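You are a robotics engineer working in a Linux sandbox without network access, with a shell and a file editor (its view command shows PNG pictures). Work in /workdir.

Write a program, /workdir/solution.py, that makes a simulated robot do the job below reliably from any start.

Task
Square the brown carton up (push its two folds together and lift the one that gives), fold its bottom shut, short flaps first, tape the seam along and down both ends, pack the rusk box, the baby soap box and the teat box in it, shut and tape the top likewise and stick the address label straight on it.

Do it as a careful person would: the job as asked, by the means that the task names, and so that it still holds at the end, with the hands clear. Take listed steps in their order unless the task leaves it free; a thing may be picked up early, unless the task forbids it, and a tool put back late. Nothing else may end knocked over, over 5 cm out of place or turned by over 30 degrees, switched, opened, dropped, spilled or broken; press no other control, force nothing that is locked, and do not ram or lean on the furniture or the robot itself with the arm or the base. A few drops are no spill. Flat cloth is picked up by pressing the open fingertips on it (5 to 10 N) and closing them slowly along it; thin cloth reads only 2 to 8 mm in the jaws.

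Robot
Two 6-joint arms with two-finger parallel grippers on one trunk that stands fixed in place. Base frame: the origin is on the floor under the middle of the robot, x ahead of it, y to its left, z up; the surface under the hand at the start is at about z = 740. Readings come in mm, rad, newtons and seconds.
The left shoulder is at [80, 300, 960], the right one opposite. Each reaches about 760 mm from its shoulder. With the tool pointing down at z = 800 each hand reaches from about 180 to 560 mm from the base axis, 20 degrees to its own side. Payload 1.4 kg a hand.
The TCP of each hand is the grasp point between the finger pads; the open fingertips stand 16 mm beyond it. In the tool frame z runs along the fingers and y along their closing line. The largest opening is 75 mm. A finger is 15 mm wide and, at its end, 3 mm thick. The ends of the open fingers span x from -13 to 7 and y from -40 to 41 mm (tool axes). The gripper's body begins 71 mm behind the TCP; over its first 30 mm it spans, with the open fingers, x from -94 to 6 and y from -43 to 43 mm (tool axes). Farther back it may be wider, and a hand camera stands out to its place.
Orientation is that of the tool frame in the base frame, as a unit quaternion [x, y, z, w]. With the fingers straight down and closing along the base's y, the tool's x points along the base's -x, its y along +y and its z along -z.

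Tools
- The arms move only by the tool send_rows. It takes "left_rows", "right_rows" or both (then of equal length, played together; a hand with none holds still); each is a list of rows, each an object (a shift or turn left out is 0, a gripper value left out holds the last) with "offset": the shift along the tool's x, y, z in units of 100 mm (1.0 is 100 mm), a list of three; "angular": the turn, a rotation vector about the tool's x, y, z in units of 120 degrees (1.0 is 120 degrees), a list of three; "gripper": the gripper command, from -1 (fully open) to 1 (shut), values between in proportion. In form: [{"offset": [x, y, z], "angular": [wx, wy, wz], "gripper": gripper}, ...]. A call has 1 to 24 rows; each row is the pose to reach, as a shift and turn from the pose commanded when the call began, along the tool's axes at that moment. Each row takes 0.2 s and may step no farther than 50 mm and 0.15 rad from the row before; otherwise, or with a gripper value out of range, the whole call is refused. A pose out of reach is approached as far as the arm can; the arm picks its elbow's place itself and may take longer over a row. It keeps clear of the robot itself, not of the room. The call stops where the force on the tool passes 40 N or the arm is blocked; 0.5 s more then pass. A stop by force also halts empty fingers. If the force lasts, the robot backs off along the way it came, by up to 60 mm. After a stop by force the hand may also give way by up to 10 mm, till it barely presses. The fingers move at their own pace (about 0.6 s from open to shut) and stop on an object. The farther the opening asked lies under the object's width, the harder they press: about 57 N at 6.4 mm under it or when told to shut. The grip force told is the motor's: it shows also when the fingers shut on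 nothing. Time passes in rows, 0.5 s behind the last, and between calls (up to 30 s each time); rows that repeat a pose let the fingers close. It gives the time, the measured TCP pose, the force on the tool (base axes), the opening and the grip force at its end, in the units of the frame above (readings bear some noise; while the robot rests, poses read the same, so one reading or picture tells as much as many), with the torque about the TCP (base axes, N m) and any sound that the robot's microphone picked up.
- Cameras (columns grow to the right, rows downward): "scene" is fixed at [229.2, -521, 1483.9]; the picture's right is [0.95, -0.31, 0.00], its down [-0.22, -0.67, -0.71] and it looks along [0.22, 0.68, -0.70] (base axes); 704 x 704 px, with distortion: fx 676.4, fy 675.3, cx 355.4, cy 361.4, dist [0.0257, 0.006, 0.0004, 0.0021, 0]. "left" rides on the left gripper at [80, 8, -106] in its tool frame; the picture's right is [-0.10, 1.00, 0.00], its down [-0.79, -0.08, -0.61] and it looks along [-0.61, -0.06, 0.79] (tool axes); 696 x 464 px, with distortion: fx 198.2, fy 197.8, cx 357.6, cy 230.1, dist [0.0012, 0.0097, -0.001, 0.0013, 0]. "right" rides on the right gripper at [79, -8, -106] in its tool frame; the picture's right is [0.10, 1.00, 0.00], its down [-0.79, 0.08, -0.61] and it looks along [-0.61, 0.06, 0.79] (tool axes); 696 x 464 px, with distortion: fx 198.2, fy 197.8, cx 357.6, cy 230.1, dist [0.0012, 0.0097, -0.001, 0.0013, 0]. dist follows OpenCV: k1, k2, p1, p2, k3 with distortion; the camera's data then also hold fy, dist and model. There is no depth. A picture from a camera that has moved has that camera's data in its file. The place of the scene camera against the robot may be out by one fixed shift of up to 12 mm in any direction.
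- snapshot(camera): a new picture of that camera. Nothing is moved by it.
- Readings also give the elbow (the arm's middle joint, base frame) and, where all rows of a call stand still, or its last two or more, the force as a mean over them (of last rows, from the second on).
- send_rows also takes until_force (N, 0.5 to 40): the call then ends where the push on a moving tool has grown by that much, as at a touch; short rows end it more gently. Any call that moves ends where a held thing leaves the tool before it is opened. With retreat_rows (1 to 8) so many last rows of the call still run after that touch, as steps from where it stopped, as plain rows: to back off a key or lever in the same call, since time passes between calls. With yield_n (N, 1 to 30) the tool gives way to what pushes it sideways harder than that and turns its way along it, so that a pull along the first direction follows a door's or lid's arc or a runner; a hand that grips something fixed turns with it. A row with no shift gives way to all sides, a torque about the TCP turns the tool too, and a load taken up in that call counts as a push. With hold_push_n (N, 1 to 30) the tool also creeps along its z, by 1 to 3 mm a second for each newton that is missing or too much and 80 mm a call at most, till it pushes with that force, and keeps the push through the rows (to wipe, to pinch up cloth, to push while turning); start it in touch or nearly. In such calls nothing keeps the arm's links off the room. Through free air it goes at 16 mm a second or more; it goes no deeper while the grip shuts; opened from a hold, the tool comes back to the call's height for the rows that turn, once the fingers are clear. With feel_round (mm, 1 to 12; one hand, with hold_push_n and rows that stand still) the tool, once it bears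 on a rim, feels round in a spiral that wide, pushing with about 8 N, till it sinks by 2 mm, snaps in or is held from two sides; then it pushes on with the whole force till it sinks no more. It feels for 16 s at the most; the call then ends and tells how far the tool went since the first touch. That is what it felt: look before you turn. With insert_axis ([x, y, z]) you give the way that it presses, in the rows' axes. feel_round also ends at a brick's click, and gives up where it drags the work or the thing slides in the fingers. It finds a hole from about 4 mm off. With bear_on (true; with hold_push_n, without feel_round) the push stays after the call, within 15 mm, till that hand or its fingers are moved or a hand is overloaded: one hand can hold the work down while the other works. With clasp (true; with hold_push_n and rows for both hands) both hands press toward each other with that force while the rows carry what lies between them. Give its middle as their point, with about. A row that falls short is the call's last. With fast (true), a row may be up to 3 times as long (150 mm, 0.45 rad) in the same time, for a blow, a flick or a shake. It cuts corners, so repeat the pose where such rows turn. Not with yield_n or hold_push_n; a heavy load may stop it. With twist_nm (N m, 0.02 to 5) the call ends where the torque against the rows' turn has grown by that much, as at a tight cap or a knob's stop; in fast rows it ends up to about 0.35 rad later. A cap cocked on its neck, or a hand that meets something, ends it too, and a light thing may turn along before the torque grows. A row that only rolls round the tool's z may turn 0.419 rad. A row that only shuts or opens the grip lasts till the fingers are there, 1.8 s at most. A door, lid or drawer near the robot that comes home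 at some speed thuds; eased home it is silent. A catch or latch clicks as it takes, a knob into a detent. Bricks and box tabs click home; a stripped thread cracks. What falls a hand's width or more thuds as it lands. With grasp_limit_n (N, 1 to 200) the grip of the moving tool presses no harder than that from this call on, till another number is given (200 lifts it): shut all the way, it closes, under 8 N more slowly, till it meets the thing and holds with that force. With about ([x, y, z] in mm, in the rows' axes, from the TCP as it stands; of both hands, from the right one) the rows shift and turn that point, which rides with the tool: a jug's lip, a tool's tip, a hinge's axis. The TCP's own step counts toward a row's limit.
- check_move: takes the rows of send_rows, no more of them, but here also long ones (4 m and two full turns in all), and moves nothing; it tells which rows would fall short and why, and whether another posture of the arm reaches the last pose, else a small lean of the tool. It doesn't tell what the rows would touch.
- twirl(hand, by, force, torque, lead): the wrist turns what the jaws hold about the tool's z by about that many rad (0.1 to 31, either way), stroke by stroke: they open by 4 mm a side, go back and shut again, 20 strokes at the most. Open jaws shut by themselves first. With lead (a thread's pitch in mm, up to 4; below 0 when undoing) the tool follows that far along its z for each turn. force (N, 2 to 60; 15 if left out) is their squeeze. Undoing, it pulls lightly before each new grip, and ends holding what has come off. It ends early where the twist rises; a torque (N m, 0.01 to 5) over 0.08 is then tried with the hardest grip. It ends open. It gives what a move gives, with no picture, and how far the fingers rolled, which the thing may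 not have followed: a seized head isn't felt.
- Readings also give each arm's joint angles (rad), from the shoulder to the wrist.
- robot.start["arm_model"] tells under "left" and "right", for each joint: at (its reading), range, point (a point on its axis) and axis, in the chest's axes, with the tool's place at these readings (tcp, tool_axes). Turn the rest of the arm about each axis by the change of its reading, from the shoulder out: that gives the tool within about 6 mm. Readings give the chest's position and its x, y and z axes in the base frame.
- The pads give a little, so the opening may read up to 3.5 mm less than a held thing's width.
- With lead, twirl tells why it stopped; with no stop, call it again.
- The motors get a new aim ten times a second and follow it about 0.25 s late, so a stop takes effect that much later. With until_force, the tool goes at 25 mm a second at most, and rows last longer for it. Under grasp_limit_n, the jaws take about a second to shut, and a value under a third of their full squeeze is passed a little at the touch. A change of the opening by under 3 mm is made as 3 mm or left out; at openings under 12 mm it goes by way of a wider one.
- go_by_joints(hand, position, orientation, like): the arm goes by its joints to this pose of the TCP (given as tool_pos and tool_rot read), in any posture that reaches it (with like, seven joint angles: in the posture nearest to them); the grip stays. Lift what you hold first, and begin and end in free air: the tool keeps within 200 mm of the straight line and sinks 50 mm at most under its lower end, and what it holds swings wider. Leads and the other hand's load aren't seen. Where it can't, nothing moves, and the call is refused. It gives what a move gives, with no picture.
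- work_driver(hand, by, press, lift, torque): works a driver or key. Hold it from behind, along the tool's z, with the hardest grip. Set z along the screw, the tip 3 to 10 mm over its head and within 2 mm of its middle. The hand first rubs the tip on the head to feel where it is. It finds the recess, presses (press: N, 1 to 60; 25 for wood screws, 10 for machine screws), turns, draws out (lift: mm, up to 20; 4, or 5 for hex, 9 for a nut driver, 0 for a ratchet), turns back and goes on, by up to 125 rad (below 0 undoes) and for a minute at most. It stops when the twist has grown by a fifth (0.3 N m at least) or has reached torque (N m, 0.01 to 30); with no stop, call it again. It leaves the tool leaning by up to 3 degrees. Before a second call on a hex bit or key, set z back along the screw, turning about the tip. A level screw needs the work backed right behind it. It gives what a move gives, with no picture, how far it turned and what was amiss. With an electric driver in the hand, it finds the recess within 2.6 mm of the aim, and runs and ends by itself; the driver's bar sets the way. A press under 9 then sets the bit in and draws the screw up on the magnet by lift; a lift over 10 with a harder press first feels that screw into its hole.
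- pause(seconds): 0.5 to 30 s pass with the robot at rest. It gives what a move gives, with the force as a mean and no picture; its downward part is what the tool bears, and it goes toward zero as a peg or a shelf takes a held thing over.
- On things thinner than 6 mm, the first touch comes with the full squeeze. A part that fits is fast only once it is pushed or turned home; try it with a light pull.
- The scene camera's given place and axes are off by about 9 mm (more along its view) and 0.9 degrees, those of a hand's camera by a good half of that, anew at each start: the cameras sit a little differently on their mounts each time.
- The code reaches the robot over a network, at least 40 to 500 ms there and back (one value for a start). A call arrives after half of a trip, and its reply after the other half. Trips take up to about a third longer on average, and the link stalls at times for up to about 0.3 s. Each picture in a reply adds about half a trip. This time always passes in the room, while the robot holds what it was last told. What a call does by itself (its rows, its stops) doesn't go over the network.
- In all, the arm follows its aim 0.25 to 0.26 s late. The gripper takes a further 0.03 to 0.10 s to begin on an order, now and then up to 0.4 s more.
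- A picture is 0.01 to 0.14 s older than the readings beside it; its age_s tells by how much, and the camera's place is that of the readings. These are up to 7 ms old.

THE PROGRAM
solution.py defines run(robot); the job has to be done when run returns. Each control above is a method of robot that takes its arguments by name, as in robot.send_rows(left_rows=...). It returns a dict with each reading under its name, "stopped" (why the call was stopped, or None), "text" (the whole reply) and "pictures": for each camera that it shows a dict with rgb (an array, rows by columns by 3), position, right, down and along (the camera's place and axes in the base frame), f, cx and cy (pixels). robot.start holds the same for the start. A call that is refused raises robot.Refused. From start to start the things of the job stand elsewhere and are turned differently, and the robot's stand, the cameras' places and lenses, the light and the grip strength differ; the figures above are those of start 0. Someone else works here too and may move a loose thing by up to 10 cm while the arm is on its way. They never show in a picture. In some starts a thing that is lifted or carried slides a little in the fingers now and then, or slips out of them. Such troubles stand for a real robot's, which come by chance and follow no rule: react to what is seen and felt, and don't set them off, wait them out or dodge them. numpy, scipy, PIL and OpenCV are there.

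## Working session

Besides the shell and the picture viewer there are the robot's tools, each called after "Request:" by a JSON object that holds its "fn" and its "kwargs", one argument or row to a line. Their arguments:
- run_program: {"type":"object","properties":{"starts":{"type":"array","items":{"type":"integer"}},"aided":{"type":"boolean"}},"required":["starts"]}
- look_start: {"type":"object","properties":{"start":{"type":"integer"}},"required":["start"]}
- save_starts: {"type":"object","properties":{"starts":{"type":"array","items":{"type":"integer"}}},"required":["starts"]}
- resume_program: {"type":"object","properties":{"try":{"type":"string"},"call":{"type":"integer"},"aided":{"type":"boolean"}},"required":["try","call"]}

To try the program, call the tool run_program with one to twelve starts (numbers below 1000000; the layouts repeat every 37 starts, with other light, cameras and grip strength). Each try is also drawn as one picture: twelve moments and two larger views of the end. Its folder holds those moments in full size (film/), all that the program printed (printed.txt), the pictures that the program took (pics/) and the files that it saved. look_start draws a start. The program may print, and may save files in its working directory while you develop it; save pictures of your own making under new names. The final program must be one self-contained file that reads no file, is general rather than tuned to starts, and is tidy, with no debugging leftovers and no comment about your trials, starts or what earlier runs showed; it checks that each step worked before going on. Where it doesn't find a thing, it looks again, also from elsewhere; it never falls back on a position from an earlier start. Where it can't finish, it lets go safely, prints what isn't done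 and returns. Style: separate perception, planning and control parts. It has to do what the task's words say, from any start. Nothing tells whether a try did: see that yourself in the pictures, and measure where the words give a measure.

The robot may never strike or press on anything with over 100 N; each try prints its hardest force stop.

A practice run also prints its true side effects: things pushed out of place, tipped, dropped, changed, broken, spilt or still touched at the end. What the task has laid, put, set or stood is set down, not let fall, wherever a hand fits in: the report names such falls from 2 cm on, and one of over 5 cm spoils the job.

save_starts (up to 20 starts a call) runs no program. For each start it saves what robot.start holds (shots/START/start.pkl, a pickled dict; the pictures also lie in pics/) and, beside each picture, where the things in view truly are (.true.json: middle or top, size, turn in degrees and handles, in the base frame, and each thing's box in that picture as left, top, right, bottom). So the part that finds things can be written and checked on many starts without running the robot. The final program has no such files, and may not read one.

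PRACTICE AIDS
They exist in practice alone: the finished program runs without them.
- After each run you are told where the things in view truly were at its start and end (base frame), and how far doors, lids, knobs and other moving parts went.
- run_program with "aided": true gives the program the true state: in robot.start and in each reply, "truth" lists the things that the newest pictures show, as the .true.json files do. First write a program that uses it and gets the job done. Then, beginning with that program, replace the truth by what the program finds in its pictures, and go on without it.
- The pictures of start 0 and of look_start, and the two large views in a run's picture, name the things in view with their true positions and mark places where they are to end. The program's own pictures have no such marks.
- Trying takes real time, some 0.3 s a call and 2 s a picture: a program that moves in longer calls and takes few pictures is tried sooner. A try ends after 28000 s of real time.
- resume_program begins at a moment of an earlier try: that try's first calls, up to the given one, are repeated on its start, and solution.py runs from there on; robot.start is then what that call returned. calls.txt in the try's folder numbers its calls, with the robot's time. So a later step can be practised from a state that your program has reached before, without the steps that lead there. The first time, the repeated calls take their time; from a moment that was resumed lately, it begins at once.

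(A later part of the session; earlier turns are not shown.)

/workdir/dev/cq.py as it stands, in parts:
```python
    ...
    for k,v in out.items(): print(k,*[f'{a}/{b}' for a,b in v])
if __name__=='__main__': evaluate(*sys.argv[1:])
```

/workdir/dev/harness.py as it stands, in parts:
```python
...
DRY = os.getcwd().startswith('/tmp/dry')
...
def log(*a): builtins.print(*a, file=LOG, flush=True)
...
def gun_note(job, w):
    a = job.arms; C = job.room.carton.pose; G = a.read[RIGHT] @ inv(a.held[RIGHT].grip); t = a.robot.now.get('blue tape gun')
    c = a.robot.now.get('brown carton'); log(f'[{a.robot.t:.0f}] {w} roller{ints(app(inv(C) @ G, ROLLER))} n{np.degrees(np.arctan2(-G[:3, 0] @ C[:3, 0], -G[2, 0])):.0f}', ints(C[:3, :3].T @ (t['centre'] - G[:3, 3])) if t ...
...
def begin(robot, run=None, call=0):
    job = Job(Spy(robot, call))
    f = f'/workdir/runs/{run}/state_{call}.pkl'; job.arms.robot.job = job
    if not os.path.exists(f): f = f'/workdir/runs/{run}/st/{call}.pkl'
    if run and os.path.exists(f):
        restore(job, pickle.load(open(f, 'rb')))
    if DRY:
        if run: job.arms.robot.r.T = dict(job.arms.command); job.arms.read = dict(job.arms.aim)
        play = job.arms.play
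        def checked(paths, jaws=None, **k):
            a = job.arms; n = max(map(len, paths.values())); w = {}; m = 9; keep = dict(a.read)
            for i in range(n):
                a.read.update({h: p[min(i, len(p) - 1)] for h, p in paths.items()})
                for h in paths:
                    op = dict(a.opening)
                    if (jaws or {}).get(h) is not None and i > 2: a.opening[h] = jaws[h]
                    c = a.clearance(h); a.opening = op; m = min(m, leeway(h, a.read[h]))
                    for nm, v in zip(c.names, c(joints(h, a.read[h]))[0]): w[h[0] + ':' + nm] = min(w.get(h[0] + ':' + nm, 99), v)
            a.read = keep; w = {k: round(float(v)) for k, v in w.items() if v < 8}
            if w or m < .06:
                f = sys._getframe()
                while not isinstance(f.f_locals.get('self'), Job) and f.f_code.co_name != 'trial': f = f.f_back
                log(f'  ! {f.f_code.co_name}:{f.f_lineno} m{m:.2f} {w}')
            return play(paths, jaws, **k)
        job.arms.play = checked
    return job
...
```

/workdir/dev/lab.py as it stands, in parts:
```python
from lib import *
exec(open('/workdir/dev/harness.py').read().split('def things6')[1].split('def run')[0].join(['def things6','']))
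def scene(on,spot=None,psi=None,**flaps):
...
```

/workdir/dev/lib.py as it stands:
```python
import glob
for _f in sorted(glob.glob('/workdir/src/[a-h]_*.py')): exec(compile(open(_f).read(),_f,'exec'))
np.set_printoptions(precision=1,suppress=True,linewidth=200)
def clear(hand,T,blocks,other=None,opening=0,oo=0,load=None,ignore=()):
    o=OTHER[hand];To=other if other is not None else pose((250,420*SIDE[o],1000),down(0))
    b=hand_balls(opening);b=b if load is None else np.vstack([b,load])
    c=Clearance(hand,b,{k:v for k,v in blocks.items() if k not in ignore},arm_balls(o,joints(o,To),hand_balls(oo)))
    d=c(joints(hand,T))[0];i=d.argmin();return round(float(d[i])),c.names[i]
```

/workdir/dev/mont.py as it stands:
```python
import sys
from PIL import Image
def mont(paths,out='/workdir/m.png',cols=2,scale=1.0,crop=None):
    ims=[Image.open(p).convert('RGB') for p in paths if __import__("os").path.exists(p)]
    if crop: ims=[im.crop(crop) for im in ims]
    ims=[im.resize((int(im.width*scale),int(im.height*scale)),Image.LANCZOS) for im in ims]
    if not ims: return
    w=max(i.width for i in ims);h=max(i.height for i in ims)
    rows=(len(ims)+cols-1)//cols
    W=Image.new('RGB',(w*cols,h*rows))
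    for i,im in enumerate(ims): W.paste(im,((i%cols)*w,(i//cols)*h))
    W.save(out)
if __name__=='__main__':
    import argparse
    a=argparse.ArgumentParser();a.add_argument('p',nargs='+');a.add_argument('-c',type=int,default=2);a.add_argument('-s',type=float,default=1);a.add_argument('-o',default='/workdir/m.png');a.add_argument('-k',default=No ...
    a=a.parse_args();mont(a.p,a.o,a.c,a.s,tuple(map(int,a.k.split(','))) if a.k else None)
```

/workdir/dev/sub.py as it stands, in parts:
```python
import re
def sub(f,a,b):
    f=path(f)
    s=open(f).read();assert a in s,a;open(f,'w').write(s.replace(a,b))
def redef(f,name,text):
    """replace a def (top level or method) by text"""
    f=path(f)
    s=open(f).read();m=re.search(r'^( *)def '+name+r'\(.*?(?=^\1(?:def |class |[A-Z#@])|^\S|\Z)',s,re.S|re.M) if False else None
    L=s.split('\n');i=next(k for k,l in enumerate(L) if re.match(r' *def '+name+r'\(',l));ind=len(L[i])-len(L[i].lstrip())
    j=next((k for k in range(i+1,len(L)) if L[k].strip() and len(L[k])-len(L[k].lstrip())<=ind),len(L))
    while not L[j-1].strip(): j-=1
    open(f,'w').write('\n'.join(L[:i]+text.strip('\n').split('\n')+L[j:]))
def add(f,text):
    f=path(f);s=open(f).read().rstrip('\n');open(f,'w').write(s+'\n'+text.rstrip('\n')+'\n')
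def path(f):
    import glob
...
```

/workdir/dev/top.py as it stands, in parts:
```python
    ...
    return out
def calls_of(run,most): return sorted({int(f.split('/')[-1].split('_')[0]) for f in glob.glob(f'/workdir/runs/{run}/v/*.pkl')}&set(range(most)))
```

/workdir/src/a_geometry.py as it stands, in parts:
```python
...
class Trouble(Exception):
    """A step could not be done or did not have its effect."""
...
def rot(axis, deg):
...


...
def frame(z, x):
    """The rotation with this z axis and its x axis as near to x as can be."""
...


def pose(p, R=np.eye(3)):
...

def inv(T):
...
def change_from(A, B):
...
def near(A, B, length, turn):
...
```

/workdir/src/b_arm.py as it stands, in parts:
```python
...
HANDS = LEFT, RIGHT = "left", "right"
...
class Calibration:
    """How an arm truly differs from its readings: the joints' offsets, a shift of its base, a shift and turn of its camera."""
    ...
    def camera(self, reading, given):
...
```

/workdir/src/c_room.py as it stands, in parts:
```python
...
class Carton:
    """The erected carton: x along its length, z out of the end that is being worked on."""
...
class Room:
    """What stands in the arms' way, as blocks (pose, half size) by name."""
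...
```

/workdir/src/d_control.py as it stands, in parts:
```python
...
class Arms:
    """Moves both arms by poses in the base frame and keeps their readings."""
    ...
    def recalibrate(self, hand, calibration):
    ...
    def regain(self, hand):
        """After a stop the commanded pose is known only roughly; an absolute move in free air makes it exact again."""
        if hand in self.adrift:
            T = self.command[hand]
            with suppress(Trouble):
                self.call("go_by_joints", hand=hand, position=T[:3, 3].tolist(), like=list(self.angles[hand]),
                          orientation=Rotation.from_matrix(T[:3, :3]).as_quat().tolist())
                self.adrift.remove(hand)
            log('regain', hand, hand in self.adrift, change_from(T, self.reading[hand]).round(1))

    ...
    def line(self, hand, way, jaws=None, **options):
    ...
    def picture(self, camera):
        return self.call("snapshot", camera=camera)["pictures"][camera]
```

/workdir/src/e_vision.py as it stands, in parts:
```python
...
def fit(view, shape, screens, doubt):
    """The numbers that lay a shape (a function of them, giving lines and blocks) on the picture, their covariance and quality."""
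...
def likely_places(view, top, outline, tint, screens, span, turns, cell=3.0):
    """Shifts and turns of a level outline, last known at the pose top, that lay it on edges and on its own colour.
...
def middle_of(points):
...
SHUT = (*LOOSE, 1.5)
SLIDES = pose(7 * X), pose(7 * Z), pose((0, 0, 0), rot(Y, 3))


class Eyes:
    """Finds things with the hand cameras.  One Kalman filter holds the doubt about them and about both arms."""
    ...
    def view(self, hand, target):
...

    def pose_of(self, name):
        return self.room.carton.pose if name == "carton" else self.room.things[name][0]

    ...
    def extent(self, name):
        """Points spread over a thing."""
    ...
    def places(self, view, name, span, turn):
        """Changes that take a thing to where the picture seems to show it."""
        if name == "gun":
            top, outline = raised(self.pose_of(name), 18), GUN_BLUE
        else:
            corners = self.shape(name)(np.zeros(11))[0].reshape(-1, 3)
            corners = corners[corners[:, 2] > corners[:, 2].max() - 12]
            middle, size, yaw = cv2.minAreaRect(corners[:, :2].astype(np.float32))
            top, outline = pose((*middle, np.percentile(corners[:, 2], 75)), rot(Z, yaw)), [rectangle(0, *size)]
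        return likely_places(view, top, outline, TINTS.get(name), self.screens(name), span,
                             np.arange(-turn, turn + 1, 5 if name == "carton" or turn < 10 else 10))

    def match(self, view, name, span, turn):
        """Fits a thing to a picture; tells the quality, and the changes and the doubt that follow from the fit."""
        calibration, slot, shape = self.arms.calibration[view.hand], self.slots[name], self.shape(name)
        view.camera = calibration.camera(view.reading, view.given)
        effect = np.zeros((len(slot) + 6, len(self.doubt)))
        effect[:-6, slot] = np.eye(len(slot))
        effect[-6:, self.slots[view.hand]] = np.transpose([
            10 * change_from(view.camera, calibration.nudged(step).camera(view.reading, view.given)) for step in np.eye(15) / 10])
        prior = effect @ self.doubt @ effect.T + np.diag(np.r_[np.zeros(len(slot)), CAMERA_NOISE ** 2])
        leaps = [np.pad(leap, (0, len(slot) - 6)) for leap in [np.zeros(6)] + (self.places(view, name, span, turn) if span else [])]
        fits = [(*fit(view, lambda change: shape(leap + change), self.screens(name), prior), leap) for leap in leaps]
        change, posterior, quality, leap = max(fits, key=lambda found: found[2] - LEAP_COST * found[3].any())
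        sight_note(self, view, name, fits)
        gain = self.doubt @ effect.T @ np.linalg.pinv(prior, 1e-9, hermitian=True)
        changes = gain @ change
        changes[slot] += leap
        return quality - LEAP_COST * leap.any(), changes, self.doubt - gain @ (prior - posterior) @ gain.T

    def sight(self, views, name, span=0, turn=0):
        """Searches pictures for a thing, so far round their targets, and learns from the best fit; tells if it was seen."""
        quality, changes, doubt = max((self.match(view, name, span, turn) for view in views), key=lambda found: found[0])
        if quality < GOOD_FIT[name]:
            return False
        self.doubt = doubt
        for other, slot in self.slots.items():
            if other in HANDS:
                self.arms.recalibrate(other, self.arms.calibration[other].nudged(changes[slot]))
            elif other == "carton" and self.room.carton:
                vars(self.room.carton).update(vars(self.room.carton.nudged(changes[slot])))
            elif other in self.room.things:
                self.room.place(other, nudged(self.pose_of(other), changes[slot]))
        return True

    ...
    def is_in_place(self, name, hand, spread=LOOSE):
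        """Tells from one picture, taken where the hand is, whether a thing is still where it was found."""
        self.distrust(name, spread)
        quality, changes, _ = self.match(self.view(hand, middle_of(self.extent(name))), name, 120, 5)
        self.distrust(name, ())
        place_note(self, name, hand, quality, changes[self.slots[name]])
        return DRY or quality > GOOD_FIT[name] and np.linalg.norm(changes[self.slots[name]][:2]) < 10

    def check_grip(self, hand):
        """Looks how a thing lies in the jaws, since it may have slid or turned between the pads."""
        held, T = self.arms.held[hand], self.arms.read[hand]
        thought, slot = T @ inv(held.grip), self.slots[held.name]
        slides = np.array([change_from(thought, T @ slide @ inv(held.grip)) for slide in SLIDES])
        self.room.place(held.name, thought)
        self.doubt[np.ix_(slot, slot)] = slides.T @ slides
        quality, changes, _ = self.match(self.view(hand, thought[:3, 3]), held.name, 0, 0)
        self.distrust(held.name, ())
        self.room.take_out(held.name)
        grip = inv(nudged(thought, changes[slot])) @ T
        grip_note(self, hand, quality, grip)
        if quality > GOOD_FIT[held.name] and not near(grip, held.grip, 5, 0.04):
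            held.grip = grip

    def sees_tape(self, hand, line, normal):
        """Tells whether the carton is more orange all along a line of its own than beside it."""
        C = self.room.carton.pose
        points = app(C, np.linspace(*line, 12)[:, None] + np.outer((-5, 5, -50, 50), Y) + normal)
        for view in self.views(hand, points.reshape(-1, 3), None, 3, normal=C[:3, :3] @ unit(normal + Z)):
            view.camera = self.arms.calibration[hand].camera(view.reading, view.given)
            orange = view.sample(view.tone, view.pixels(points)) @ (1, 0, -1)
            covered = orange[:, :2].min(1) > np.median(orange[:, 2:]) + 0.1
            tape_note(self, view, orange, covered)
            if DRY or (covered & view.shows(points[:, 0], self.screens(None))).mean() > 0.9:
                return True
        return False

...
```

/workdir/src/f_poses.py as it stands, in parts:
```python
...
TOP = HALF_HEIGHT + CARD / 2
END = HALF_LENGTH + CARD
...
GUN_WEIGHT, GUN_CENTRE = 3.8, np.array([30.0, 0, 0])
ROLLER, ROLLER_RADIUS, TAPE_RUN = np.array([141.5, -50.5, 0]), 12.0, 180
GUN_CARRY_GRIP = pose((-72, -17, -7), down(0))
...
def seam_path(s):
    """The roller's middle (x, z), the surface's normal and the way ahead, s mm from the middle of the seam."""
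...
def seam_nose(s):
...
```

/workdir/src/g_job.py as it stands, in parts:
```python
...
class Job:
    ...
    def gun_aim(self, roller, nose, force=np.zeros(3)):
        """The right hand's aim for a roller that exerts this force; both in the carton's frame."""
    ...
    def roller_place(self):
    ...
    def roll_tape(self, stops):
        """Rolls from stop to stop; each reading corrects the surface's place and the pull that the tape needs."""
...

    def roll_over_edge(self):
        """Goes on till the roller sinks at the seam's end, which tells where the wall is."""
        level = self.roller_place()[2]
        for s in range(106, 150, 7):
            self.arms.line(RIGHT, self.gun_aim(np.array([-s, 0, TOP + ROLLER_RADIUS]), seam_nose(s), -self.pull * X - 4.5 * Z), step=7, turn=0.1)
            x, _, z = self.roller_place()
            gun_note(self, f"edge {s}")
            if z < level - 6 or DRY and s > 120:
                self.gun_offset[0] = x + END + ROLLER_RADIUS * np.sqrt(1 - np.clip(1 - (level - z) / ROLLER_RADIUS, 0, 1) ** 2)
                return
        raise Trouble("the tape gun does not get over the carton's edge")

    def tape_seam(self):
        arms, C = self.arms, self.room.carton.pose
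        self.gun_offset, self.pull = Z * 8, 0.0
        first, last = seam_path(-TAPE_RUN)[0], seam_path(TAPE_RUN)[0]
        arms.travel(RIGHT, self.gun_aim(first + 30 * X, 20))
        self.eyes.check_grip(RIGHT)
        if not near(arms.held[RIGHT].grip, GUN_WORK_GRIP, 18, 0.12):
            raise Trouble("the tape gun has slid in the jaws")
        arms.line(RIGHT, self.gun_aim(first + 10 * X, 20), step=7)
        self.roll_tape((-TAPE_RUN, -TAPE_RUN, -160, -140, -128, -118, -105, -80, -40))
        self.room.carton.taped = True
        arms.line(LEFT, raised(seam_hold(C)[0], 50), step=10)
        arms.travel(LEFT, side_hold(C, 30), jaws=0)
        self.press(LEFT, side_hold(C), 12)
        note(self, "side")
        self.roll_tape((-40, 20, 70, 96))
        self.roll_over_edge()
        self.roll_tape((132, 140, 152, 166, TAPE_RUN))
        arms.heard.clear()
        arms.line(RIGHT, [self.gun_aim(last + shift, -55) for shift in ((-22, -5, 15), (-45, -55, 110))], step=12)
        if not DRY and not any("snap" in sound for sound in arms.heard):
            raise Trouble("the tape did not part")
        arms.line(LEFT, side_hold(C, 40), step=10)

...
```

Request:
{"fn": "run_program", "kwargs": {
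  "starts": [10,11,47,48],
  "aided": true
}}

```text
start 10: the program ran to its end; ended at 925 s after 520 calls; force stops 1, the hardest at 44 N; side effects: none; picture: runs/087_start10/film.png
truly, at the start (base frame, mm): brown carton middle [481.0, -77.0, 742.0], turned -88.0 degrees; rusk box middle [391.0, 176.0, 760.0], turned -92.0 degrees; brown carton inside top [437.0, -78.0, 818.0], turned -88.0 degrees; baby soap box middle [491.0, 170.0, 756.0], turned -90.0 degrees; teat box middle [443.0, 323.0, 760.0], turned 154.0 degrees; address label middle [620.0, 190.0, 815.0], turned -90.0 degrees; brown carton left bottom flap middle [395.0, -44.0, 748.0], turned to 0.0 degrees (shut 90.0, open 0.0); brown carton front bottom flap middle [393.0, -80.0, 742.0], turned to 0.0 degrees (shut 90.0, open 0.0); cooktop dial middle [70.0, 609.0, 887.0], turned to 210.0 degrees (shut 210.0, open 0.0); brown carton back bottom flap middle [398.0, -229.0, 751.0], turned to 0.0 degrees (shut 90.0, open 0.0); brown carton left wall middle [480.0, -41.0, 748.0], turned to 2.0 degrees (shut 90.0, open 0.0); brown carton right bottom flap middle [403.0, -264.0, 744.0], turned to -0.0 degrees (shut 90.0, open 0.0); brown carton back wall middle [486.0, -226.0, 751.0], turned to 178.0 degrees (shut 90.0, open 0.0); brown carton right wall middle [488.0, -262.0, 744.0], turned to 2.0 degrees (shut 90.0, open 0.0); brown carton left top flap middle [565.0, -38.0, 748.0], turned to 0.0 degrees (shut 90.0, open 0.0); brown carton front top flap middle [570.0, -73.0, 742.0], turned to 0.0 degrees (shut 90.0, open 0.0)
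truly, at the end (base frame, mm): brown carton middle [507.0, -43.0, 742.0], turned -99.0 degrees; rusk box middle [336.0, 243.0, 760.0], turned -95.0 degrees; brown carton inside top [463.0, -36.0, 818.0], turned -99.0 degrees; baby soap box middle [471.0, 163.0, 756.0], turned -93.0 degrees; teat box middle [433.0, 318.0, 760.0], turned 151.0 degrees; address label middle [620.0, 190.0, 815.0], turned -90.0 degrees; brown carton right bottom flap middle [394.0, -213.0, 744.0], turned to -0.0 degrees (shut 90.0, open 0.0); blue tape gun middle [535.0, -483.0, 769.0], turned 14.0 degrees; brown carton right wall middle [478.0, -226.0, 744.0], turned to 2.0 degrees (shut 90.0, open 0.0); brown carton back bottom flap middle [396.0, -178.0, 751.0], turned to 0.3 degrees (shut 90.0, open 0.0); brown carton back wall middle [484.0, -191.0, 751.0], turned to 178.0 degrees (shut 90.0, open 0.0); label feeder middle [646.0, 190.0, 777.0], turned -90.0 degrees; brown carton right top flap middle [562.0, -239.0, 744.0], turned to -0.0 degrees (shut 90.0, open 0.0); brown carton back top flap middle [571.0, -205.0, 751.0], turned to 0.0 degrees (shut 90.0, open 0.0); brown carton left bottom flap middle [428.0, 4.0, 748.0], turned to 0.0 degrees (shut 90.0, open 0.0); brown carton left wall middle [512.0, -9.0, 748.0], turned to 2.0 degrees (shut 90.0, open 0.0)
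truly, parts that move: brown carton left bottom flap turns from 90 (shut) to 0 (open) degrees: 0 at the start, 0 to 0 on the way, 0 at the end; brown carton front bottom flap turns from 90 (shut) to 0 (open) degrees: 0 at the start, 0 to 0 on the way, 0 at the end; cooktop dial turns from 210 (shut) to 0 (open) degrees: 210 at the start, 210 to 210 on the way, 210 at the end; brown carton back bottom flap turns from 90 (shut) to 0 (open) degrees: 0 at the start, 0 to 0.3 on the way, 0.3 at the end; brown carton left wall turns from 90 (shut) to 0 (open) degrees: 2 at the start, 2 to 2 on the way, 2 at the end; brown carton right bottom flap turns from 90 (shut) to 0 (open) degrees: -0 at the start, -0 to -0 on the way, -0 at the end; brown carton back wall turns from 90 (shut) to 0 (open) degrees: 178 at the start, 178 to 178 on the way, 178 at the end; brown carton right wall turns from 90 (shut) to 0 (open) degrees: 2 at the start, 2 to 2 on the way, 2 at the end
Trying to fetch: stopped in row 6 (right hand): the force on the tool passed its limit at 44 N (the readings are from after the stop); the commanded pose is now the measured one

start 11: the program ran to its end; ended at 1016 s after 557 calls; force stops 1, the hardest at 46 N; side effects: none; picture: runs/087_start11/film.png
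truly, at the start (base frame, mm): brown carton middle [486.0, -45.0, 742.0], turned -90.0 degrees; rusk box middle [396.0, 170.0, 760.0], turned -90.0 degrees; brown carton inside top [441.0, -45.0, 818.0], turned -90.0 degrees; baby soap box middle [491.0, 170.0, 756.0], turned -90.0 degrees; teat box middle [442.0, 297.0, 760.0], turned -95.0 degrees; address label middle [620.0, 190.0, 815.0], turned -90.0 degrees; brown carton left bottom flap middle [401.0, -10.0, 748.0], turned to 0.0 degrees (shut 90.0, open 0.0); brown carton front bottom flap middle [397.0, -45.0, 742.0], turned to 0.0 degrees (shut 90.0, open 0.0); brown carton back bottom flap middle [397.0, -195.0, 751.0], turned to 0.0 degrees (shut 90.0, open 0.0); brown carton left wall middle [486.0, -10.0, 748.0], turned to 2.0 degrees (shut 90.0, open 0.0); brown carton right bottom flap middle [401.0, -230.0, 744.0], turned to -0.0 degrees (shut 90.0, open 0.0); brown carton back wall middle [486.0, -195.0, 751.0], turned to 178.0 degrees (shut 90.0, open 0.0); brown carton right wall middle [486.0, -230.0, 744.0], turned to 2.0 degrees (shut 90.0, open 0.0); brown carton left top flap middle [571.0, -10.0, 748.0], turned to 0.0 degrees (shut 90.0, open 0.0); brown carton front top flap middle [575.0, -45.0, 742.0], turned to 0.0 degrees (shut 90.0, open 0.0); label feeder middle [646.0, 190.0, 777.0], turned -90.0 degrees
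truly, at the end (base frame, mm): brown carton middle [486.0, -45.0, 742.0], turned -90.0 degrees; rusk box middle [333.0, 199.0, 760.0], turned -91.0 degrees; brown carton inside top [441.0, -45.0, 818.0], turned -90.0 degrees; baby soap box middle [484.0, 172.0, 756.0], turned -89.0 degrees; teat box middle [438.0, 303.0, 760.0], turned -95.0 degrees; address label middle [620.0, 190.0, 815.0], turned -90.0 degrees; brown carton right bottom flap middle [401.0, -230.0, 744.0], turned to -0.1 degrees (shut 90.0, open 0.0); brown carton back bottom flap middle [397.0, -195.0, 751.0], turned to 0.5 degrees (shut 90.0, open 0.0); label feeder middle [646.0, 190.0, 777.0], turned -90.0 degrees; blue tape gun middle [531.0, -473.0, 769.0], turned -1.0 degrees; brown carton right wall middle [486.0, -230.0, 744.0], turned to 2.0 degrees (shut 90.0, open 0.0); brown carton back wall middle [486.0, -195.0, 751.0], turned to 178.0 degrees (shut 90.0, open 0.0); brown carton right top flap middle [571.0, -230.0, 744.0], turned to -0.0 degrees (shut 90.0, open 0.0); brown carton back top flap middle [575.0, -195.0, 751.0], turned to 0.0 degrees (shut 90.0, open 0.0); brown carton left bottom flap middle [401.0, -10.0, 748.0], turned to 0.0 degrees (shut 90.0, open 0.0); brown carton left wall middle [486.0, -10.0, 748.0], turned to 2.0 degrees (shut 90.0, open 0.0)
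truly, parts that move: brown carton left bottom flap turns from 90 (shut) to 0 (open) degrees: 0 at the start, 0 to 0 on the way, 0 at the end; brown carton front bottom flap turns from 90 (shut) to 0 (open) degrees: 0 at the start, 0 to 0 on the way, 0 at the end; brown carton back bottom flap turns from 90 (shut) to 0 (open) degrees: 0 at the start, 0 to 0.5 on the way, 0.5 at the end; brown carton left wall turns from 90 (shut) to 0 (open) degrees: 2 at the start, 2 to 2 on the way, 2 at the end; brown carton right bottom flap turns from 90 (shut) to 0 (open) degrees: -0 at the start, -0.1 to -0 on the way, -0.1 at the end; brown carton back wall turns from 90 (shut) to 0 (open) degrees: 178 at the start, 178 to 178 on the way, 178 at the end; brown carton right wall turns from 90 (shut) to 0 (open) degrees: 2 at the start, 2 to 2 on the way, 2 at the end; brown carton left top flap turns from 90 (shut) to 0 (open) degrees: 0 at the start, 0 to 0 on the way, 0 at the end
Trying to fetch: stopped in row 6 (right hand): the force on the tool passed its limit at 46 N (the readings are from after the stop); the commanded pose is now the measured one
Trying to back: stopped in row 8 (right hand): the held thing left the tool; the commanded pose is now the measured one
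Trying to baby soap box: stopped in row 6 (left hand): the held thing left the tool; the commanded pose is now the measured one
Trying to rusk box: stopped in row 6 (left hand): the held thing left the tool; the commanded pose is now the measured one

start 47: the program ran to its end; ended at 961 s after 525 calls; force stops 0; side effects: none; picture: runs/087_start47/film.png
truly, at the start (base frame, mm): brown carton middle [481.0, -77.0, 742.0], turned -88.0 degrees; rusk box middle [391.0, 176.0, 760.0], turned -92.0 degrees; brown carton inside top [437.0, -78.0, 818.0], turned -88.0 degrees; baby soap box middle [491.0, 170.0, 756.0], turned -90.0 degrees; teat box middle [443.0, 322.0, 760.0], turned 154.0 degrees; address label middle [620.0, 190.0, 815.0], turned -90.0 degrees; brown carton left bottom flap middle [395.0, -45.0, 748.0], turned to 0.0 degrees (shut 90.0, open 0.0); brown carton front bottom flap middle [392.0, -80.0, 742.0], turned to 0.0 degrees (shut 90.0, open 0.0); brown carton back bottom flap middle [398.0, -230.0, 751.0], turned to 0.0 degrees (shut 90.0, open 0.0); brown carton left wall middle [480.0, -42.0, 748.0], turned to 2.0 degrees (shut 90.0, open 0.0); brown carton right bottom flap middle [403.0, -265.0, 744.0], turned to -0.0 degrees (shut 90.0, open 0.0); brown carton back wall middle [486.0, -227.0, 751.0], turned to 178.0 degrees (shut 90.0, open 0.0); label feeder middle [646.0, 190.0, 777.0], turned -90.0 degrees; brown carton left top flap middle [565.0, -39.0, 748.0], turned to 0.0 degrees (shut 90.0, open 0.0); brown carton right wall middle [488.0, -262.0, 744.0], turned to 2.0 degrees (shut 90.0, open 0.0); brown carton front top flap middle [570.0, -74.0, 742.0], turned to 0.0 degrees (shut 90.0,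 open 0.0)
truly, at the end (base frame, mm): brown carton middle [481.0, -77.0, 742.0], turned -88.0 degrees; rusk box middle [386.0, 169.0, 760.0], turned -91.0 degrees; brown carton inside top [437.0, -78.0, 818.0], turned -88.0 degrees; baby soap box middle [485.0, 170.0, 756.0], turned -90.0 degrees; teat box middle [445.0, 328.0, 760.0], turned 156.0 degrees; address label middle [620.0, 190.0, 815.0], turned -90.0 degrees; brown carton right bottom flap middle [403.0, -264.0, 744.0], turned to -0.0 degrees (shut 90.0, open 0.0); brown carton back bottom flap middle [398.0, -229.0, 751.0], turned to 0.4 degrees (shut 90.0, open 0.0); brown carton right wall middle [487.0, -262.0, 744.0], turned to 2.0 degrees (shut 90.0, open 0.0); blue tape gun middle [536.0, -485.0, 769.0], turned 13.0 degrees; brown carton back wall middle [486.0, -227.0, 751.0], turned to 178.0 degrees (shut 90.0, open 0.0); label feeder middle [646.0, 190.0, 777.0], turned -90.0 degrees; brown carton right top flap middle [572.0, -259.0, 744.0], turned to -0.0 degrees (shut 90.0, open 0.0); brown carton back top flap middle [575.0, -224.0, 751.0], turned to 0.0 degrees (shut 90.0, open 0.0); brown carton front bottom flap middle [393.0, -80.0, 742.0], turned to 0.0 degrees (shut 90.0, open 0.0); brown carton left bottom flap middle [395.0, -44.0, 748.0], turned to 0.0 degrees (shut 90.0, open 0.0)
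truly, parts that move: brown carton left bottom flap turns from 90 (shut) to 0 (open) degrees: 0 at the start, 0 to 0 on the way, 0 at the end; brown carton front bottom flap turns from 90 (shut) to 0 (open) degrees: 0 at the start, 0 to 0 on the way, 0 at the end; brown carton back bottom flap turns from 90 (shut) to 0 (open) degrees: 0 at the start, 0 to 0.4 on the way, 0.4 at the end; brown carton left wall turns from 90 (shut) to 0 (open) degrees: 2 at the start, 2 to 2 on the way, 2 at the end; brown carton right bottom flap turns from 90 (shut) to 0 (open) degrees: -0 at the start, -0 to -0 on the way, -0 at the end; brown carton back wall turns from 90 (shut) to 0 (open) degrees: 178 at the start, 178 to 178 on the way, 178 at the end; brown carton left top flap turns from 90 (shut) to 0 (open) degrees: 0 at the start, 0 to 0 on the way, 0 at the end; brown carton right wall turns from 90 (shut) to 0 (open) degrees: 2 at the start, 2 to 2 on the way, 2 at the end

start 48: the program ran to its end; ended at 1042 s after 497 calls; force stops 0; side effects: none; picture: runs/087_start48/film.png
truly, at the start (base frame, mm): brown carton middle [486.0, -45.0, 742.0], turned -90.0 degrees; rusk box middle [396.0, 170.0, 760.0], turned -90.0 degrees; brown carton inside top [441.0, -45.0, 818.0], turned -90.0 degrees; baby soap box middle [491.0, 170.0, 756.0], turned -90.0 degrees; teat box middle [442.0, 297.0, 760.0], turned -95.0 degrees; address label middle [620.0, 190.0, 815.0], turned -90.0 degrees; brown carton front bottom flap middle [397.0, -45.0, 742.0], turned to 0.0 degrees (shut 90.0, open 0.0); brown carton left bottom flap middle [401.0, -10.0, 748.0], turned to 0.0 degrees (shut 90.0, open 0.0); brown carton back bottom flap middle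 [397.0, -195.0, 751.0], turned to 0.0 degrees (shut 90.0, open 0.0); brown carton right bottom flap middle [401.0, -230.0, 744.0], turned to -0.0 degrees (shut 90.0, open 0.0); brown carton left wall middle [486.0, -10.0, 748.0], turned to 2.0 degrees (shut 90.0, open 0.0); brown carton back wall middle [486.0, -195.0, 751.0], turned to 178.0 degrees (shut 90.0, open 0.0); brown carton right wall middle [486.0, -230.0, 744.0], turned to 2.0 degrees (shut 90.0, open 0.0); brown carton left top flap middle [571.0, -10.0, 748.0], turned to 0.0 degrees (shut 90.0, open 0.0); brown carton front top flap middle [575.0, -45.0, 742.0], turned to 0.0 degrees (shut 90.0, open 0.0); brown carton back top flap middle [575.0, -195.0, 751.0], turned to 0.0 degrees (shut 90.0, open 0.0)
truly, at the end (base frame, mm): brown carton middle [486.0, -45.0, 742.0], turned -90.0 degrees; rusk box middle [387.0, 167.0, 760.0], turned -89.0 degrees; brown carton inside top [441.0, -45.0, 818.0], turned -90.0 degrees; baby soap box middle [505.0, 258.0, 756.0], turned -88.0 degrees; teat box middle [435.0, 299.0, 760.0], turned -96.0 degrees; address label middle [620.0, 190.0, 815.0], turned -90.0 degrees; brown carton right bottom flap middle [401.0, -230.0, 744.0], turned to -0.0 degrees (shut 90.0, open 0.0); brown carton back bottom flap middle [397.0, -195.0, 751.0], turned to 0.3 degrees (shut 90.0, open 0.0); blue tape gun middle [528.0, -478.0, 769.0], turned -2.0 degrees; label feeder middle [646.0, 190.0, 777.0], turned -90.0 degrees; brown carton right wall middle [486.0, -230.0, 744.0], turned to 2.0 degrees (shut 90.0, open 0.0); brown carton back wall middle [486.0, -195.0, 751.0], turned to 178.0 degrees (shut 90.0, open 0.0); brown carton back top flap middle [575.0, -195.0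, 751.0], turned to 0.0 degrees (shut 90.0, open 0.0); brown carton left bottom flap middle [401.0, -10.0, 748.0], turned to 0.0 degrees (shut 90.0, open 0.0); brown carton left wall middle [486.0, -10.0, 748.0], turned to 2.0 degrees (shut 90.0, open 0.0); brown carton left top flap middle [571.0, -10.0, 748.0], turned to 0.0 degrees (shut 90.0, open 0.0)
truly, parts that move: brown carton front bottom flap turns from 90 (shut) to 0 (open) degrees: 0 at the start, 0 to 0 on the way, 0 at the end; brown carton left bottom flap turns from 90 (shut) to 0 (open) degrees: 0 at the start, 0 to 0 on the way, 0 at the end; brown carton back bottom flap turns from 90 (shut) to 0 (open) degrees: 0 at the start, 0 to 0.3 on the way, 0.3 at the end; brown carton right bottom flap turns from 90 (shut) to 0 (open) degrees: -0 at the start, -0 to -0 on the way, -0 at the end; brown carton left wall turns from 90 (shut) to 0 (open) degrees: 2 at the start, 2 to 2 on the way, 2 at the end; brown carton back wall turns from 90 (shut) to 0 (open) degrees: 178 at the start, 178 to 178 on the way, 178 at the end; brown carton right wall turns from 90 (shut) to 0 (open) degrees: 2 at the start, 2 to 2 on the way, 2 at the end; brown carton left top flap turns from 90 (shut) to 0 (open) degrees: 0 at the start, 0 to 0 on the way, 0 at the end
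```

```bash
cd /workdir && for s in 10 11; do echo "# $s"; grep -B3 -A7 TROUBLE runs/087_start$s/log.txt | cut -c1-150; done; grep -h 'regain' runs/087_start4[78]/log.txt
```

```text
# 10
@145 take r gun [52,52] [-4,-4,0]0 
@148 glance take r gun [46] [4,2] [-4,-4,0]0
@152 grip gun q37 slide [-1,3,-2] miss [-1,4,37] > [1,4,36]
TROUBLE @153 stopped in row 6 (right hand): the force on the tool passed its limit at 44 N (the readings are from after the stop); the commanded pose 
regain right False [ 0.4  0.   0.6  0.  -0.2 -0.1]
@158 grip gun q26 slide [2,0,0] miss [0,2,43] > [-2,2,43]
@166 take r gun [54,54] [-3,-2,0]0 
@169 glance take r gun [46] [-1,-1] [-3,-2,0]0
@173 grip gun q47 slide [1,1,-1] miss [0,1,3] > [-1,1,4]
@177 move_gun r gun [54,53] [-1,1,0]-0 
@180 take r gun [45,45] [-1,0,0]-0 
# 11
@44 take r gun [55,54] [0,-1,0]1 
@47 glance take r gun [41] [5,-1] [0,-1,0]1
@51 grip gun q29 slide [2,2,0] miss [2,-2,27] > [0,-2,25]
TROUBLE @52 stopped in row 6 (right hand): the force on the tool passed its limit at 46 N (the readings are from after the stop); the commanded pose i
regain right False [-2.6  3.2 -1.9  0.6  0.8 -0.1]
@57 grip gun q27 slide [2,3,0] miss [3,3,23] > [1,3,20]
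@65 take r gun [54,55] [0,-1,0]-0 
@68 glance take r gun [43] [5,0] [0,-1,0]-0
@72 grip gun q49 slide [0,0,-1] miss [-1,-3,2] > [-1,-3,4]
@76 move_gun r gun [53,53] [1,-1,0]-0 
@79 take r gun [45,45] [2,2,0]-0 
--
@90 grip gun q32 slide [0,0,-1] miss [2,4,2] > [2,4,2]
@95 take r gun [55,54] [2,-1,0]-0 
@98 glance take r gun [44] [0,0] [2,-1,0]-0
TROUBLE @101 stopped in row 8 (right hand): the held thing left the tool; the commanded pose is now the measured one <lambda>:2061 move_gun:1834 set_d
regain right False [ 0.1 -0.1 -2.   0.   0.1  0. ]
@109 take r gun [3,47] [1,-1,0]0 
@111 take r gun [55,55] [1,0,0]0 
@113 take r gun [54,54] [1,0,0]0 
@115 glance take r gun [43] [3,-3] [1,0,0]0
@119 grip gun q31 slide [-5,-2,2] miss [-1,2,12] > [4,2,12]
@123 move_gun r gun [55,53] [5,0,0]-0 
--
@238 grip rusk q54 slide [0,4,3] miss [2,-1,1] > [2,-1,-3]
@243 take l baby [51,51] [1,1,0]0 
@246 glance take l baby [51,50] [1,-2] [1,1,0]0
TROUBLE @248 stopped in row 6 (left hand): the held thing left the tool; the commanded pose is now the measured one box:2055 pick:1743 take:1401 line:
regain left False [-0.  -0.1 -0.   0.   0.  -0. ]
@256 take l baby [54,53] [0,2,0]1 
@259 glance take l baby [48,48,17] [1,1] [0,2,0]1
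[497] pinched baby soap box Le[0,-1,-3]F[0,1,4] Re[1,3,-1]F[0,-1,2] w54.8 w0.0 lw=2 [486,-45,742] y-90 t0
@262 grip baby q54 slide [-1,1,0] miss [1,0,0] > [2,0,-1]
@264 grip baby q54 slide [0,3,0] miss [4,-2,3] > [5,-2,0]
@266 grip baby q55 slide [-1,4,3] miss [2,1,4] > [2,1,-1]
--
@498 move_gun r gun [55,57] [1,-2,0]0 
@501 take l rusk [48,49] [0,-1,0]-0 
@504 glance take l rusk [52,50] [1,0] [0,-1,0]-0
TROUBLE @506 stopped in row 6 (left hand): the held thing left the tool; the commanded pose is now the measured one box:2055 pick:1743 take:1401 line:
regain left False [-0.  0.  0.  0.  0.  0.]
@514 take l rusk [50,48] [0,0,0]0 
@517 glance take l rusk [51,52,23] [1,0] [0,0,0]0
[955] pinched rusk box w54.0 w0.0 lw=2 [486,-45,742] y-90 t0
@520 grip rusk q54 slide [-1,4,0] miss [1,-1,1] > [2,-1,-2]
@522 grip rusk q51 slide [-1,5,0] miss [4,-1,4] > [5,-1,-1]
@524 grip rusk q53 slide [-1,3,0] miss [0,-2,1] > [1,-2,-2]
regain left False [ 0.4  0.5 -0.3 -0.  -0.1  0.1]
regain right False [-0.6 -0.1 -0.6  0.1  0.1  0.3]
regain left False [-0.3 -0.6 -0.4 -0.2  0.3 -0.1]
regain right False [-1.2  0.9 -0.8  0.1  0.4  0.2]
```

```bash
cd /workdir && cat > dev/grips.py <<'E'
import sys,re,glob,numpy as np
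for d in sorted(glob.glob(f'/workdir/runs/{sys.argv[1]}_start*')):
    Q={}
    for l in open(d+'/log.txt'):
        m=re.match(r'@\d+ grip (\w+) q(-?\d+) slide (\S+) miss (\S*) > (\S*)',l)
        if not m: continue
        q=int(m[2]);s=np.array(eval(m[3]));a=np.array(eval(m[4] or '[0]'));Q.setdefault(m[1],[]).append(q)
        if abs(s[:2]).max()>4 or abs(s[2])>2 or abs(a).max()>5: print('   ',l.strip())
    print(d[-11:],{k:(len(v),min(v),int(np.median(v))) for k,v in Q.items()})
E
python3 dev/grips.py 087 | cut -c1-120 | head -70
```

```text
    @105 grip rusk q50 slide [0,5,1] miss [5,1,5] > [5,1,-1]
    @135 grip teat q56 slide [0,5,0] miss [5,0,3] > [5,0,-1]
    @152 grip gun q37 slide [-1,3,-2] miss [-1,4,37] > [1,4,36]
    @158 grip gun q26 slide [2,0,0] miss [0,2,43] > [-2,2,43]
    @233 grip baby q56 slide [1,4,1] miss [5,1,6] > [4,1,2]
    @308 grip rusk q46 slide [2,6,3] miss [7,1,7] > [5,1,0]
    @323 grip baby q58 slide [2,2,0] miss [6,1,2] > [4,1,0]
    @335 grip teat q54 slide [-4,5,-1] miss [-1,1,3] > [3,1,-2]
    @411 grip baby q57 slide [1,3,0] miss [6,1,3] > [5,1,1]
    @485 grip rusk q50 slide [1,3,0] miss [7,1,2] > [6,1,-1]
    @500 grip baby q58 slide [1,2,0] miss [6,1,4] > [4,1,2]
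087_start10 {'gun': (27, 26, 37), 'rusk': (15, 46, 51), 'baby': (15, 53, 57), 'teat': (15, 54, 55)}
    @51 grip gun q29 slide [2,2,0] miss [2,-2,27] > [0,-2,25]
    @57 grip gun q27 slide [2,3,0] miss [3,3,23] > [1,3,20]
    @119 grip gun q31 slide [-5,-2,2] miss [-1,2,12] > [4,2,12]
    @144 grip rusk q58 slide [1,5,0] miss [2,-1,4] > [1,-1,-2]
    @173 grip teat q45 slide [-2,6,0] miss [0,-1,4] > [2,-1,-2]
    @175 grip teat q54 slide [0,1,-1] miss [6,-3,-1] > [7,-3,-3]
    @236 grip rusk q52 slide [-1,5,2] miss [4,-1,5] > [5,-1,-1]
    @238 grip rusk q54 slide [0,4,3] miss [2,-1,1] > [2,-1,-3]
    @266 grip baby q55 slide [-1,4,3] miss [2,1,4] > [2,1,-1]
    @278 grip teat q50 slide [0,1,-1] miss [6,-2,-1] > [6,-2,-2]
    @307 grip gun q31 slide [2,1,2] miss [7,2,-3] > [5,2,-4]
    @364 grip teat q46 slide [-1,5,0] miss [2,-1,2] > [3,-1,-3]
    @366 grip teat q53 slide [0,1,0] miss [8,-2,-2] > [7,-2,-3]
    @394 grip gun q32 slide [3,0,0] miss [7,1,-3] > [4,1,-3]
    @408 grip gun q45 slide [-3,1,-3] miss [-2,3,0] > [1,3,2]
    @452 grip teat q52 slide [-2,5,-1] miss [5,-2,3] > [7,-2,-2]
    @454 grip teat q45 slide [-2,6,3] miss [0,0,5] > [1,0,-2]
    @480 grip gun q34 slide [3,-2,-2] miss [7,2,-2] > [3,2,-2]
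    @494 grip gun q39 slide [-8,1,-2] miss [-2,3,0] > [6,3,1]
    @522 grip rusk q51 slide [-1,5,0] miss [4,-1,4] > [5,-1,-1]
    @552 grip teat q52 slide [0,4,-1] miss [6,-2,2] > [7,-2,-2]
087_start11 {'gun': (27, 27, 33), 'rusk': (15, 48, 54), 'baby': (15, 53, 54), 'teat': (15, 43, 48)}
    @268 grip gun q45 slide [-2,-2,-3] miss [-5,-1,2] > [-4,-1,7]
    @356 grip gun q50 slide [-1,0,-3] miss [-4,0,3] > [-4,0,6]
    @431 grip teat q53 slide [-2,5,0] miss [4,-2,4] > [6,-2,-1]
    @445 grip gun q49 slide [-1,-1,-3] miss [-4,0,2] > [-3,0,6]
087_start47 {'gun': (25, 32, 36), 'rusk': (15, 41, 46), 'baby': (15, 44, 51), 'teat': (15, 51, 53)}
    @94 grip rusk q47 slide [-1,5,0] miss [0,-1,2] > [1,-1,-2]
    @96 grip rusk q49 slide [-2,5,0] miss [-1,0,1] > [0,0,-3]
    @131 grip teat q44 slide [-3,6,-1] miss [-1,1,2] > [2,1,-4]
    @222 grip teat q49 slide [-2,5,0] miss [-1,1,1] > [1,1,-4]
    @268 grip gun q48 slide [1,6,1] miss [-1,0,3] > [-2,0,-3]
    @281 grip rusk q48 slide [-1,6,0] miss [-1,0,3] > [0,0,-3]
    @357 grip gun q48 slide [2,6,1] miss [-1,0,2] > [-2,0,-5]
    @372 grip rusk q44 slide [-1,5,0] miss [-1,0,2] > [0,0,-2]
    @400 grip teat q47 slide [-1,5,0] miss [-1,0,1] > [1,0,-4]
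    @447 grip gun q48 slide [0,5,1] miss [-1,0,2] > [-2,0,-4]
    @460 grip rusk q52 slide [-1,5,0] miss [0,0,1] > [1,0,-3]
    @462 grip rusk q49 slide [-1,5,0] miss [0,-1,3] > [1,-1,-2]
    @490 grip teat q45 slide [-2,5,0] miss [0,1,0] > [2,1,-5]
087_start48 {'gun': (25, 35, 40), 'rusk': (15, 44, 49), 'baby': (15, 47, 51), 'teat': (15, 44, 47)}
```

```bash
cd /workdir && cat > /tmp/e.py <<'E'
import sys; sys.path.insert(0,'/workdir/dev')
from sub import *
sub('e','def match(self, view, name, span, turn):','def match(self, view, name, leaps):')
sub('e','"""Fits a thing to a picture; tells the quality, and the changes and the doubt that follow from the fit."""','"""Fits a thing to a picture, in its place or after a leap; tells the quality, and the changes and doubt that follow."""')
sub('e','''        view.camera = calibration.camera(view.reading, view.given)
        effect =''','''        self.register(view)
        effect =''')
sub('e','[np.zeros(6)] + (self.places(view, name, span, turn) if span else [])]','[np.zeros(6), *leaps]]')
sub('e','''            view.camera = self.arms.calibration[hand].camera(view.reading, view.given)
''','''            self.register(view)
''')
sub('e','''    def pose_of(''','''    def register(self, view):
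        """Places a picture's camera by the newest calibration."""
        view.camera = self.arms.calibration[view.hand].camera(view.reading, view.given)

    def pose_of(''')
sub('e','''        return likely_places(view, top''','''        self.register(view)
        return likely_places(view, top''')
sub('e','''        quality, changes, doubt = max((self.match(view, name, span, turn) for view in views), key=lambda found: found[0])
''','''        matches = [self.match(view, name, self.places(view, name, span, turn) if span else []) for view in views]
        quality, changes, doubt = max(matches, key=lambda found: found[0])
''')
sub('e','''        quality, changes, _ = self.match(self.view(hand, middle_of(self.extent(name))), name, 120, 5)
''','''        view = self.view(hand, middle_of(self.extent(name)))
        quality, changes, _ = self.match(view, name, self.places(view, name, 120, 5))
''')
sub('e','''        slides = np.array([change_from(thought, T @ slide @ inv(held.grip)) for slide in SLIDES])
''','''        slides, swings = (np.array([change_from(thought, T @ S @ inv(held.grip)) for S in moves]) for moves in (SLIDES, SWINGS))
''')
sub('e','held.name, 0, 0)','held.name, swings)')
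sub('e','rot(Y, 3))\n','rot(Y, 3))\nSWINGS = [pose((0, 0, 0), rot(Y, way * deg)) for way in (-1, 1) for deg in (9, 18, 27, 36)]\n')
sub('e','near(grip, held.grip, 5, 0.04)','near(grip, held.grip, 9, 0.07)')
sub('g','''        self.gun_offset, self.pull = Z * 8, 0.0
        first, last = seam_path(-TAPE_RUN)[0], seam_path(TAPE_RUN)[0]
''','''        self.gun_offset, self.pull = np.zeros(3), 0.0
        first, last = seam_path(TAPE_START)[0], seam_path(TAPE_END)[0]
''')
sub('g','''        self.roll_tape((-TAPE_RUN, -TAPE_RUN, -160, -140, -128, -118, -105, -80, -40))
''','''        self.roll_tape((TAPE_START, TAPE_START, -157, -142))
        self.roll_over_edge(-142)
        self.gun_offset += 5 * Z
        self.roll_tape((-122, -118, -105, -80, -40))
''')
sub('g','self.roll_over_edge()','self.roll_over_edge(96)');sub('g','166, TAPE_RUN','166, TAPE_END')
sub('f','ROLLER, ROLLER_RADIUS, TAPE_RUN = np.array([141.5, -50.5, 0]), 12.0, 180','ROLLER, ROLLER_RADIUS = np.array([141.5, -50.5, 0]), 12.0\nTAPE_START, TAPE_END = -174, 180')
redef('g','roll_over_edge','''
    def roll_over_edge(self, s):
        """Goes straight on from s till the roller sinks over the edge, which tells where the next face is."""
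        roller, normal, ahead = seam_path(s)
        level = self.roller_place() @ normal
        for run in range(10, 54, 7):
            self.arms.line(RIGHT, self.gun_aim(roller + run * ahead, seam_nose(s + run), self.pull * ahead - 4.5 * normal), step=7, turn=0.1)
            sunk = min(level - self.roller_place() @ normal, ROLLER_RADIUS)
            gun_note(self, f"edge {s + run} sunk {sunk:.0f}")
            if sunk > 6 and not DRY or DRY and run > 20:
                beyond = abs(ahead) @ (END, 0, TOP) + np.sqrt(sunk * (2 * ROLLER_RADIUS - sunk))
                self.gun_offset += ((self.roller_place() - self.gun_offset) @ ahead - beyond) * ahead * (not DRY)
                return
        raise Trouble("the tape gun does not get over the carton's edge")
''')
E
python3 /tmp/e.py; grep -ho ' s-\?[0-9]* e-\?[0-9]*' runs/085*/log.txt runs/086_start25/log.txt | awk '{e=substr($2,2)+0; if(!($1 in m)||e<m[$1])m[$1]=e} END{for(k in m)printf "%s:%d ",k,m[k]}'; ls runs/087_start10/pics | head -4; cat > dev/gq.py <<'E'
import sys,pickle,json,glob; sys.path.insert(0,'/workdir/dev')
from lab import *
import lib
def load(run,n):
    """job with the state and picture of snapshot call n"""
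    d=f'/workdir/runs/{run}';st=pickle.load(open(f'{d}/st/{n-1}.pkl','rb'))
    k=[int(l.split()[0]) for l in open(d+'/who.txt') if 'snapshot' in l].index(n)
    f=[f for f in sorted(glob.glob(d+'/pics/*.json')) if '/000_' not in f][k];pic=json.load(open(f));hand=f.split('_')[-1][:-5]
    pic['rgb']=cv2.imread(f'{d}/v/{n}.png')[:,:,::-1]
    v=next(v for v in (pickle.load(open(p,'rb'))['view'] for p in glob.glob(d+'/v/*.pkl')) if v['hand']==hand)
    class R: start={}; Refused=Exception
    job=Job.__new__(Job); job.room=Room(); job.room.things=st['things']; job.room.carton=Carton(None,0); vars(job.room.carton).update(st['carton'])
    a=job.arms=Arms(R,job.room); a.reading=dict(st['command']);a.command=st['command'];a.held=st['held']
    a.reading[hand]=pose(pic['position'],frame(pic['along'],pic['right']))@inv(v['given'])@v['reading']
    for h in HANDS: a.recalibrate(h,Calibration(h,st['errors'][h]));a.opening[h]=a.held[h].width if h in a.held else 0
    job.eyes=Eyes(a);job.eyes.doubt=st['doubt'];a.picture=lambda c:pic
    return job,hand
if __name__=='__main__':
    lib.sight_note=lambda e,v,n,f:print([round(100*x[2]) for x in f],end=' ')
    lib.grip_note=lambda e,h,q,g:print(change_from(np.eye(4),inv(g)@e.arms.held[h].grip)[[0,2,4]])
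    for w in sys.argv[1:]:
        run,n=w.split(':');job,hand=load(run,int(n));job.eyes.check_grip(hand)
E
python3 dev/gq.py 087_start10:152 087_start10:158 087_start10:173 087_start11:{51,57,119,494,307,394,238,452}
```

```text
s166:-2 s70:-3 s-80:-7 s-140:-4 s-105:-5 s140:4 s-160:-6 s-180:-5 s152:0 s-118:6 s180:-6 s-128:6 s96:-3 s20:0 s-40:-5 000_left.json
000_left.png
000_right.json
000_right.png
[37, 31, 30, 27, 23, 28, 17, 17, 15] [-1.7  3.3 -1.7]
[24, 22, 25, 23, 20, 26, 23, 22, 10] [ 2.1 -3.6  0.5]
[47, 34, 25, 25, 25, 26, 23, 16, 19] [ 0.9  0.3 -0.6]
[28, 36, 33, 26, 13, 22, 27, 16, 13] [ -0.3  12.8 -10.1]
[28, 28, 36, 33, 24, 26, 22, 11, 12] [ -0.5  10.6 -19. ]
[28, 25, 20, 17, 19, 40, 36, 16, 10] [-5.1  4.8  9.9]
[43, 42, 20, 20, 9, 45, 30, 14, 8] [-3.8  1.1 -2.9]
[30, 30, 12, 9, 7, 29, 15, 11, 7] [1.6 1.  2.5]
[33, 31, 12, 10, 9, 30, 15, 3, 5] [ 2.5 -0.2 -0.3]
[56, 39, 51, 38, 36, 52, 25, 21, 16] [-0.9  3.3  2.4]
[54, 46, 38, 50, 0, 41, 21, 19, 21] [-2.2  3.1 -0.8]
```

```bash
cd /workdir && python3 dev/mont.py runs/087_start10/v/{173,152}.png runs/087_start11/v/{57,394}.png -c 2 -s 1.2; cp m.png m1.png; python3 dev/mont.py runs/087_start10/trouble153.png runs/087_start11/trouble52.png -c 2 -s 1
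```

```text
(no output)
```

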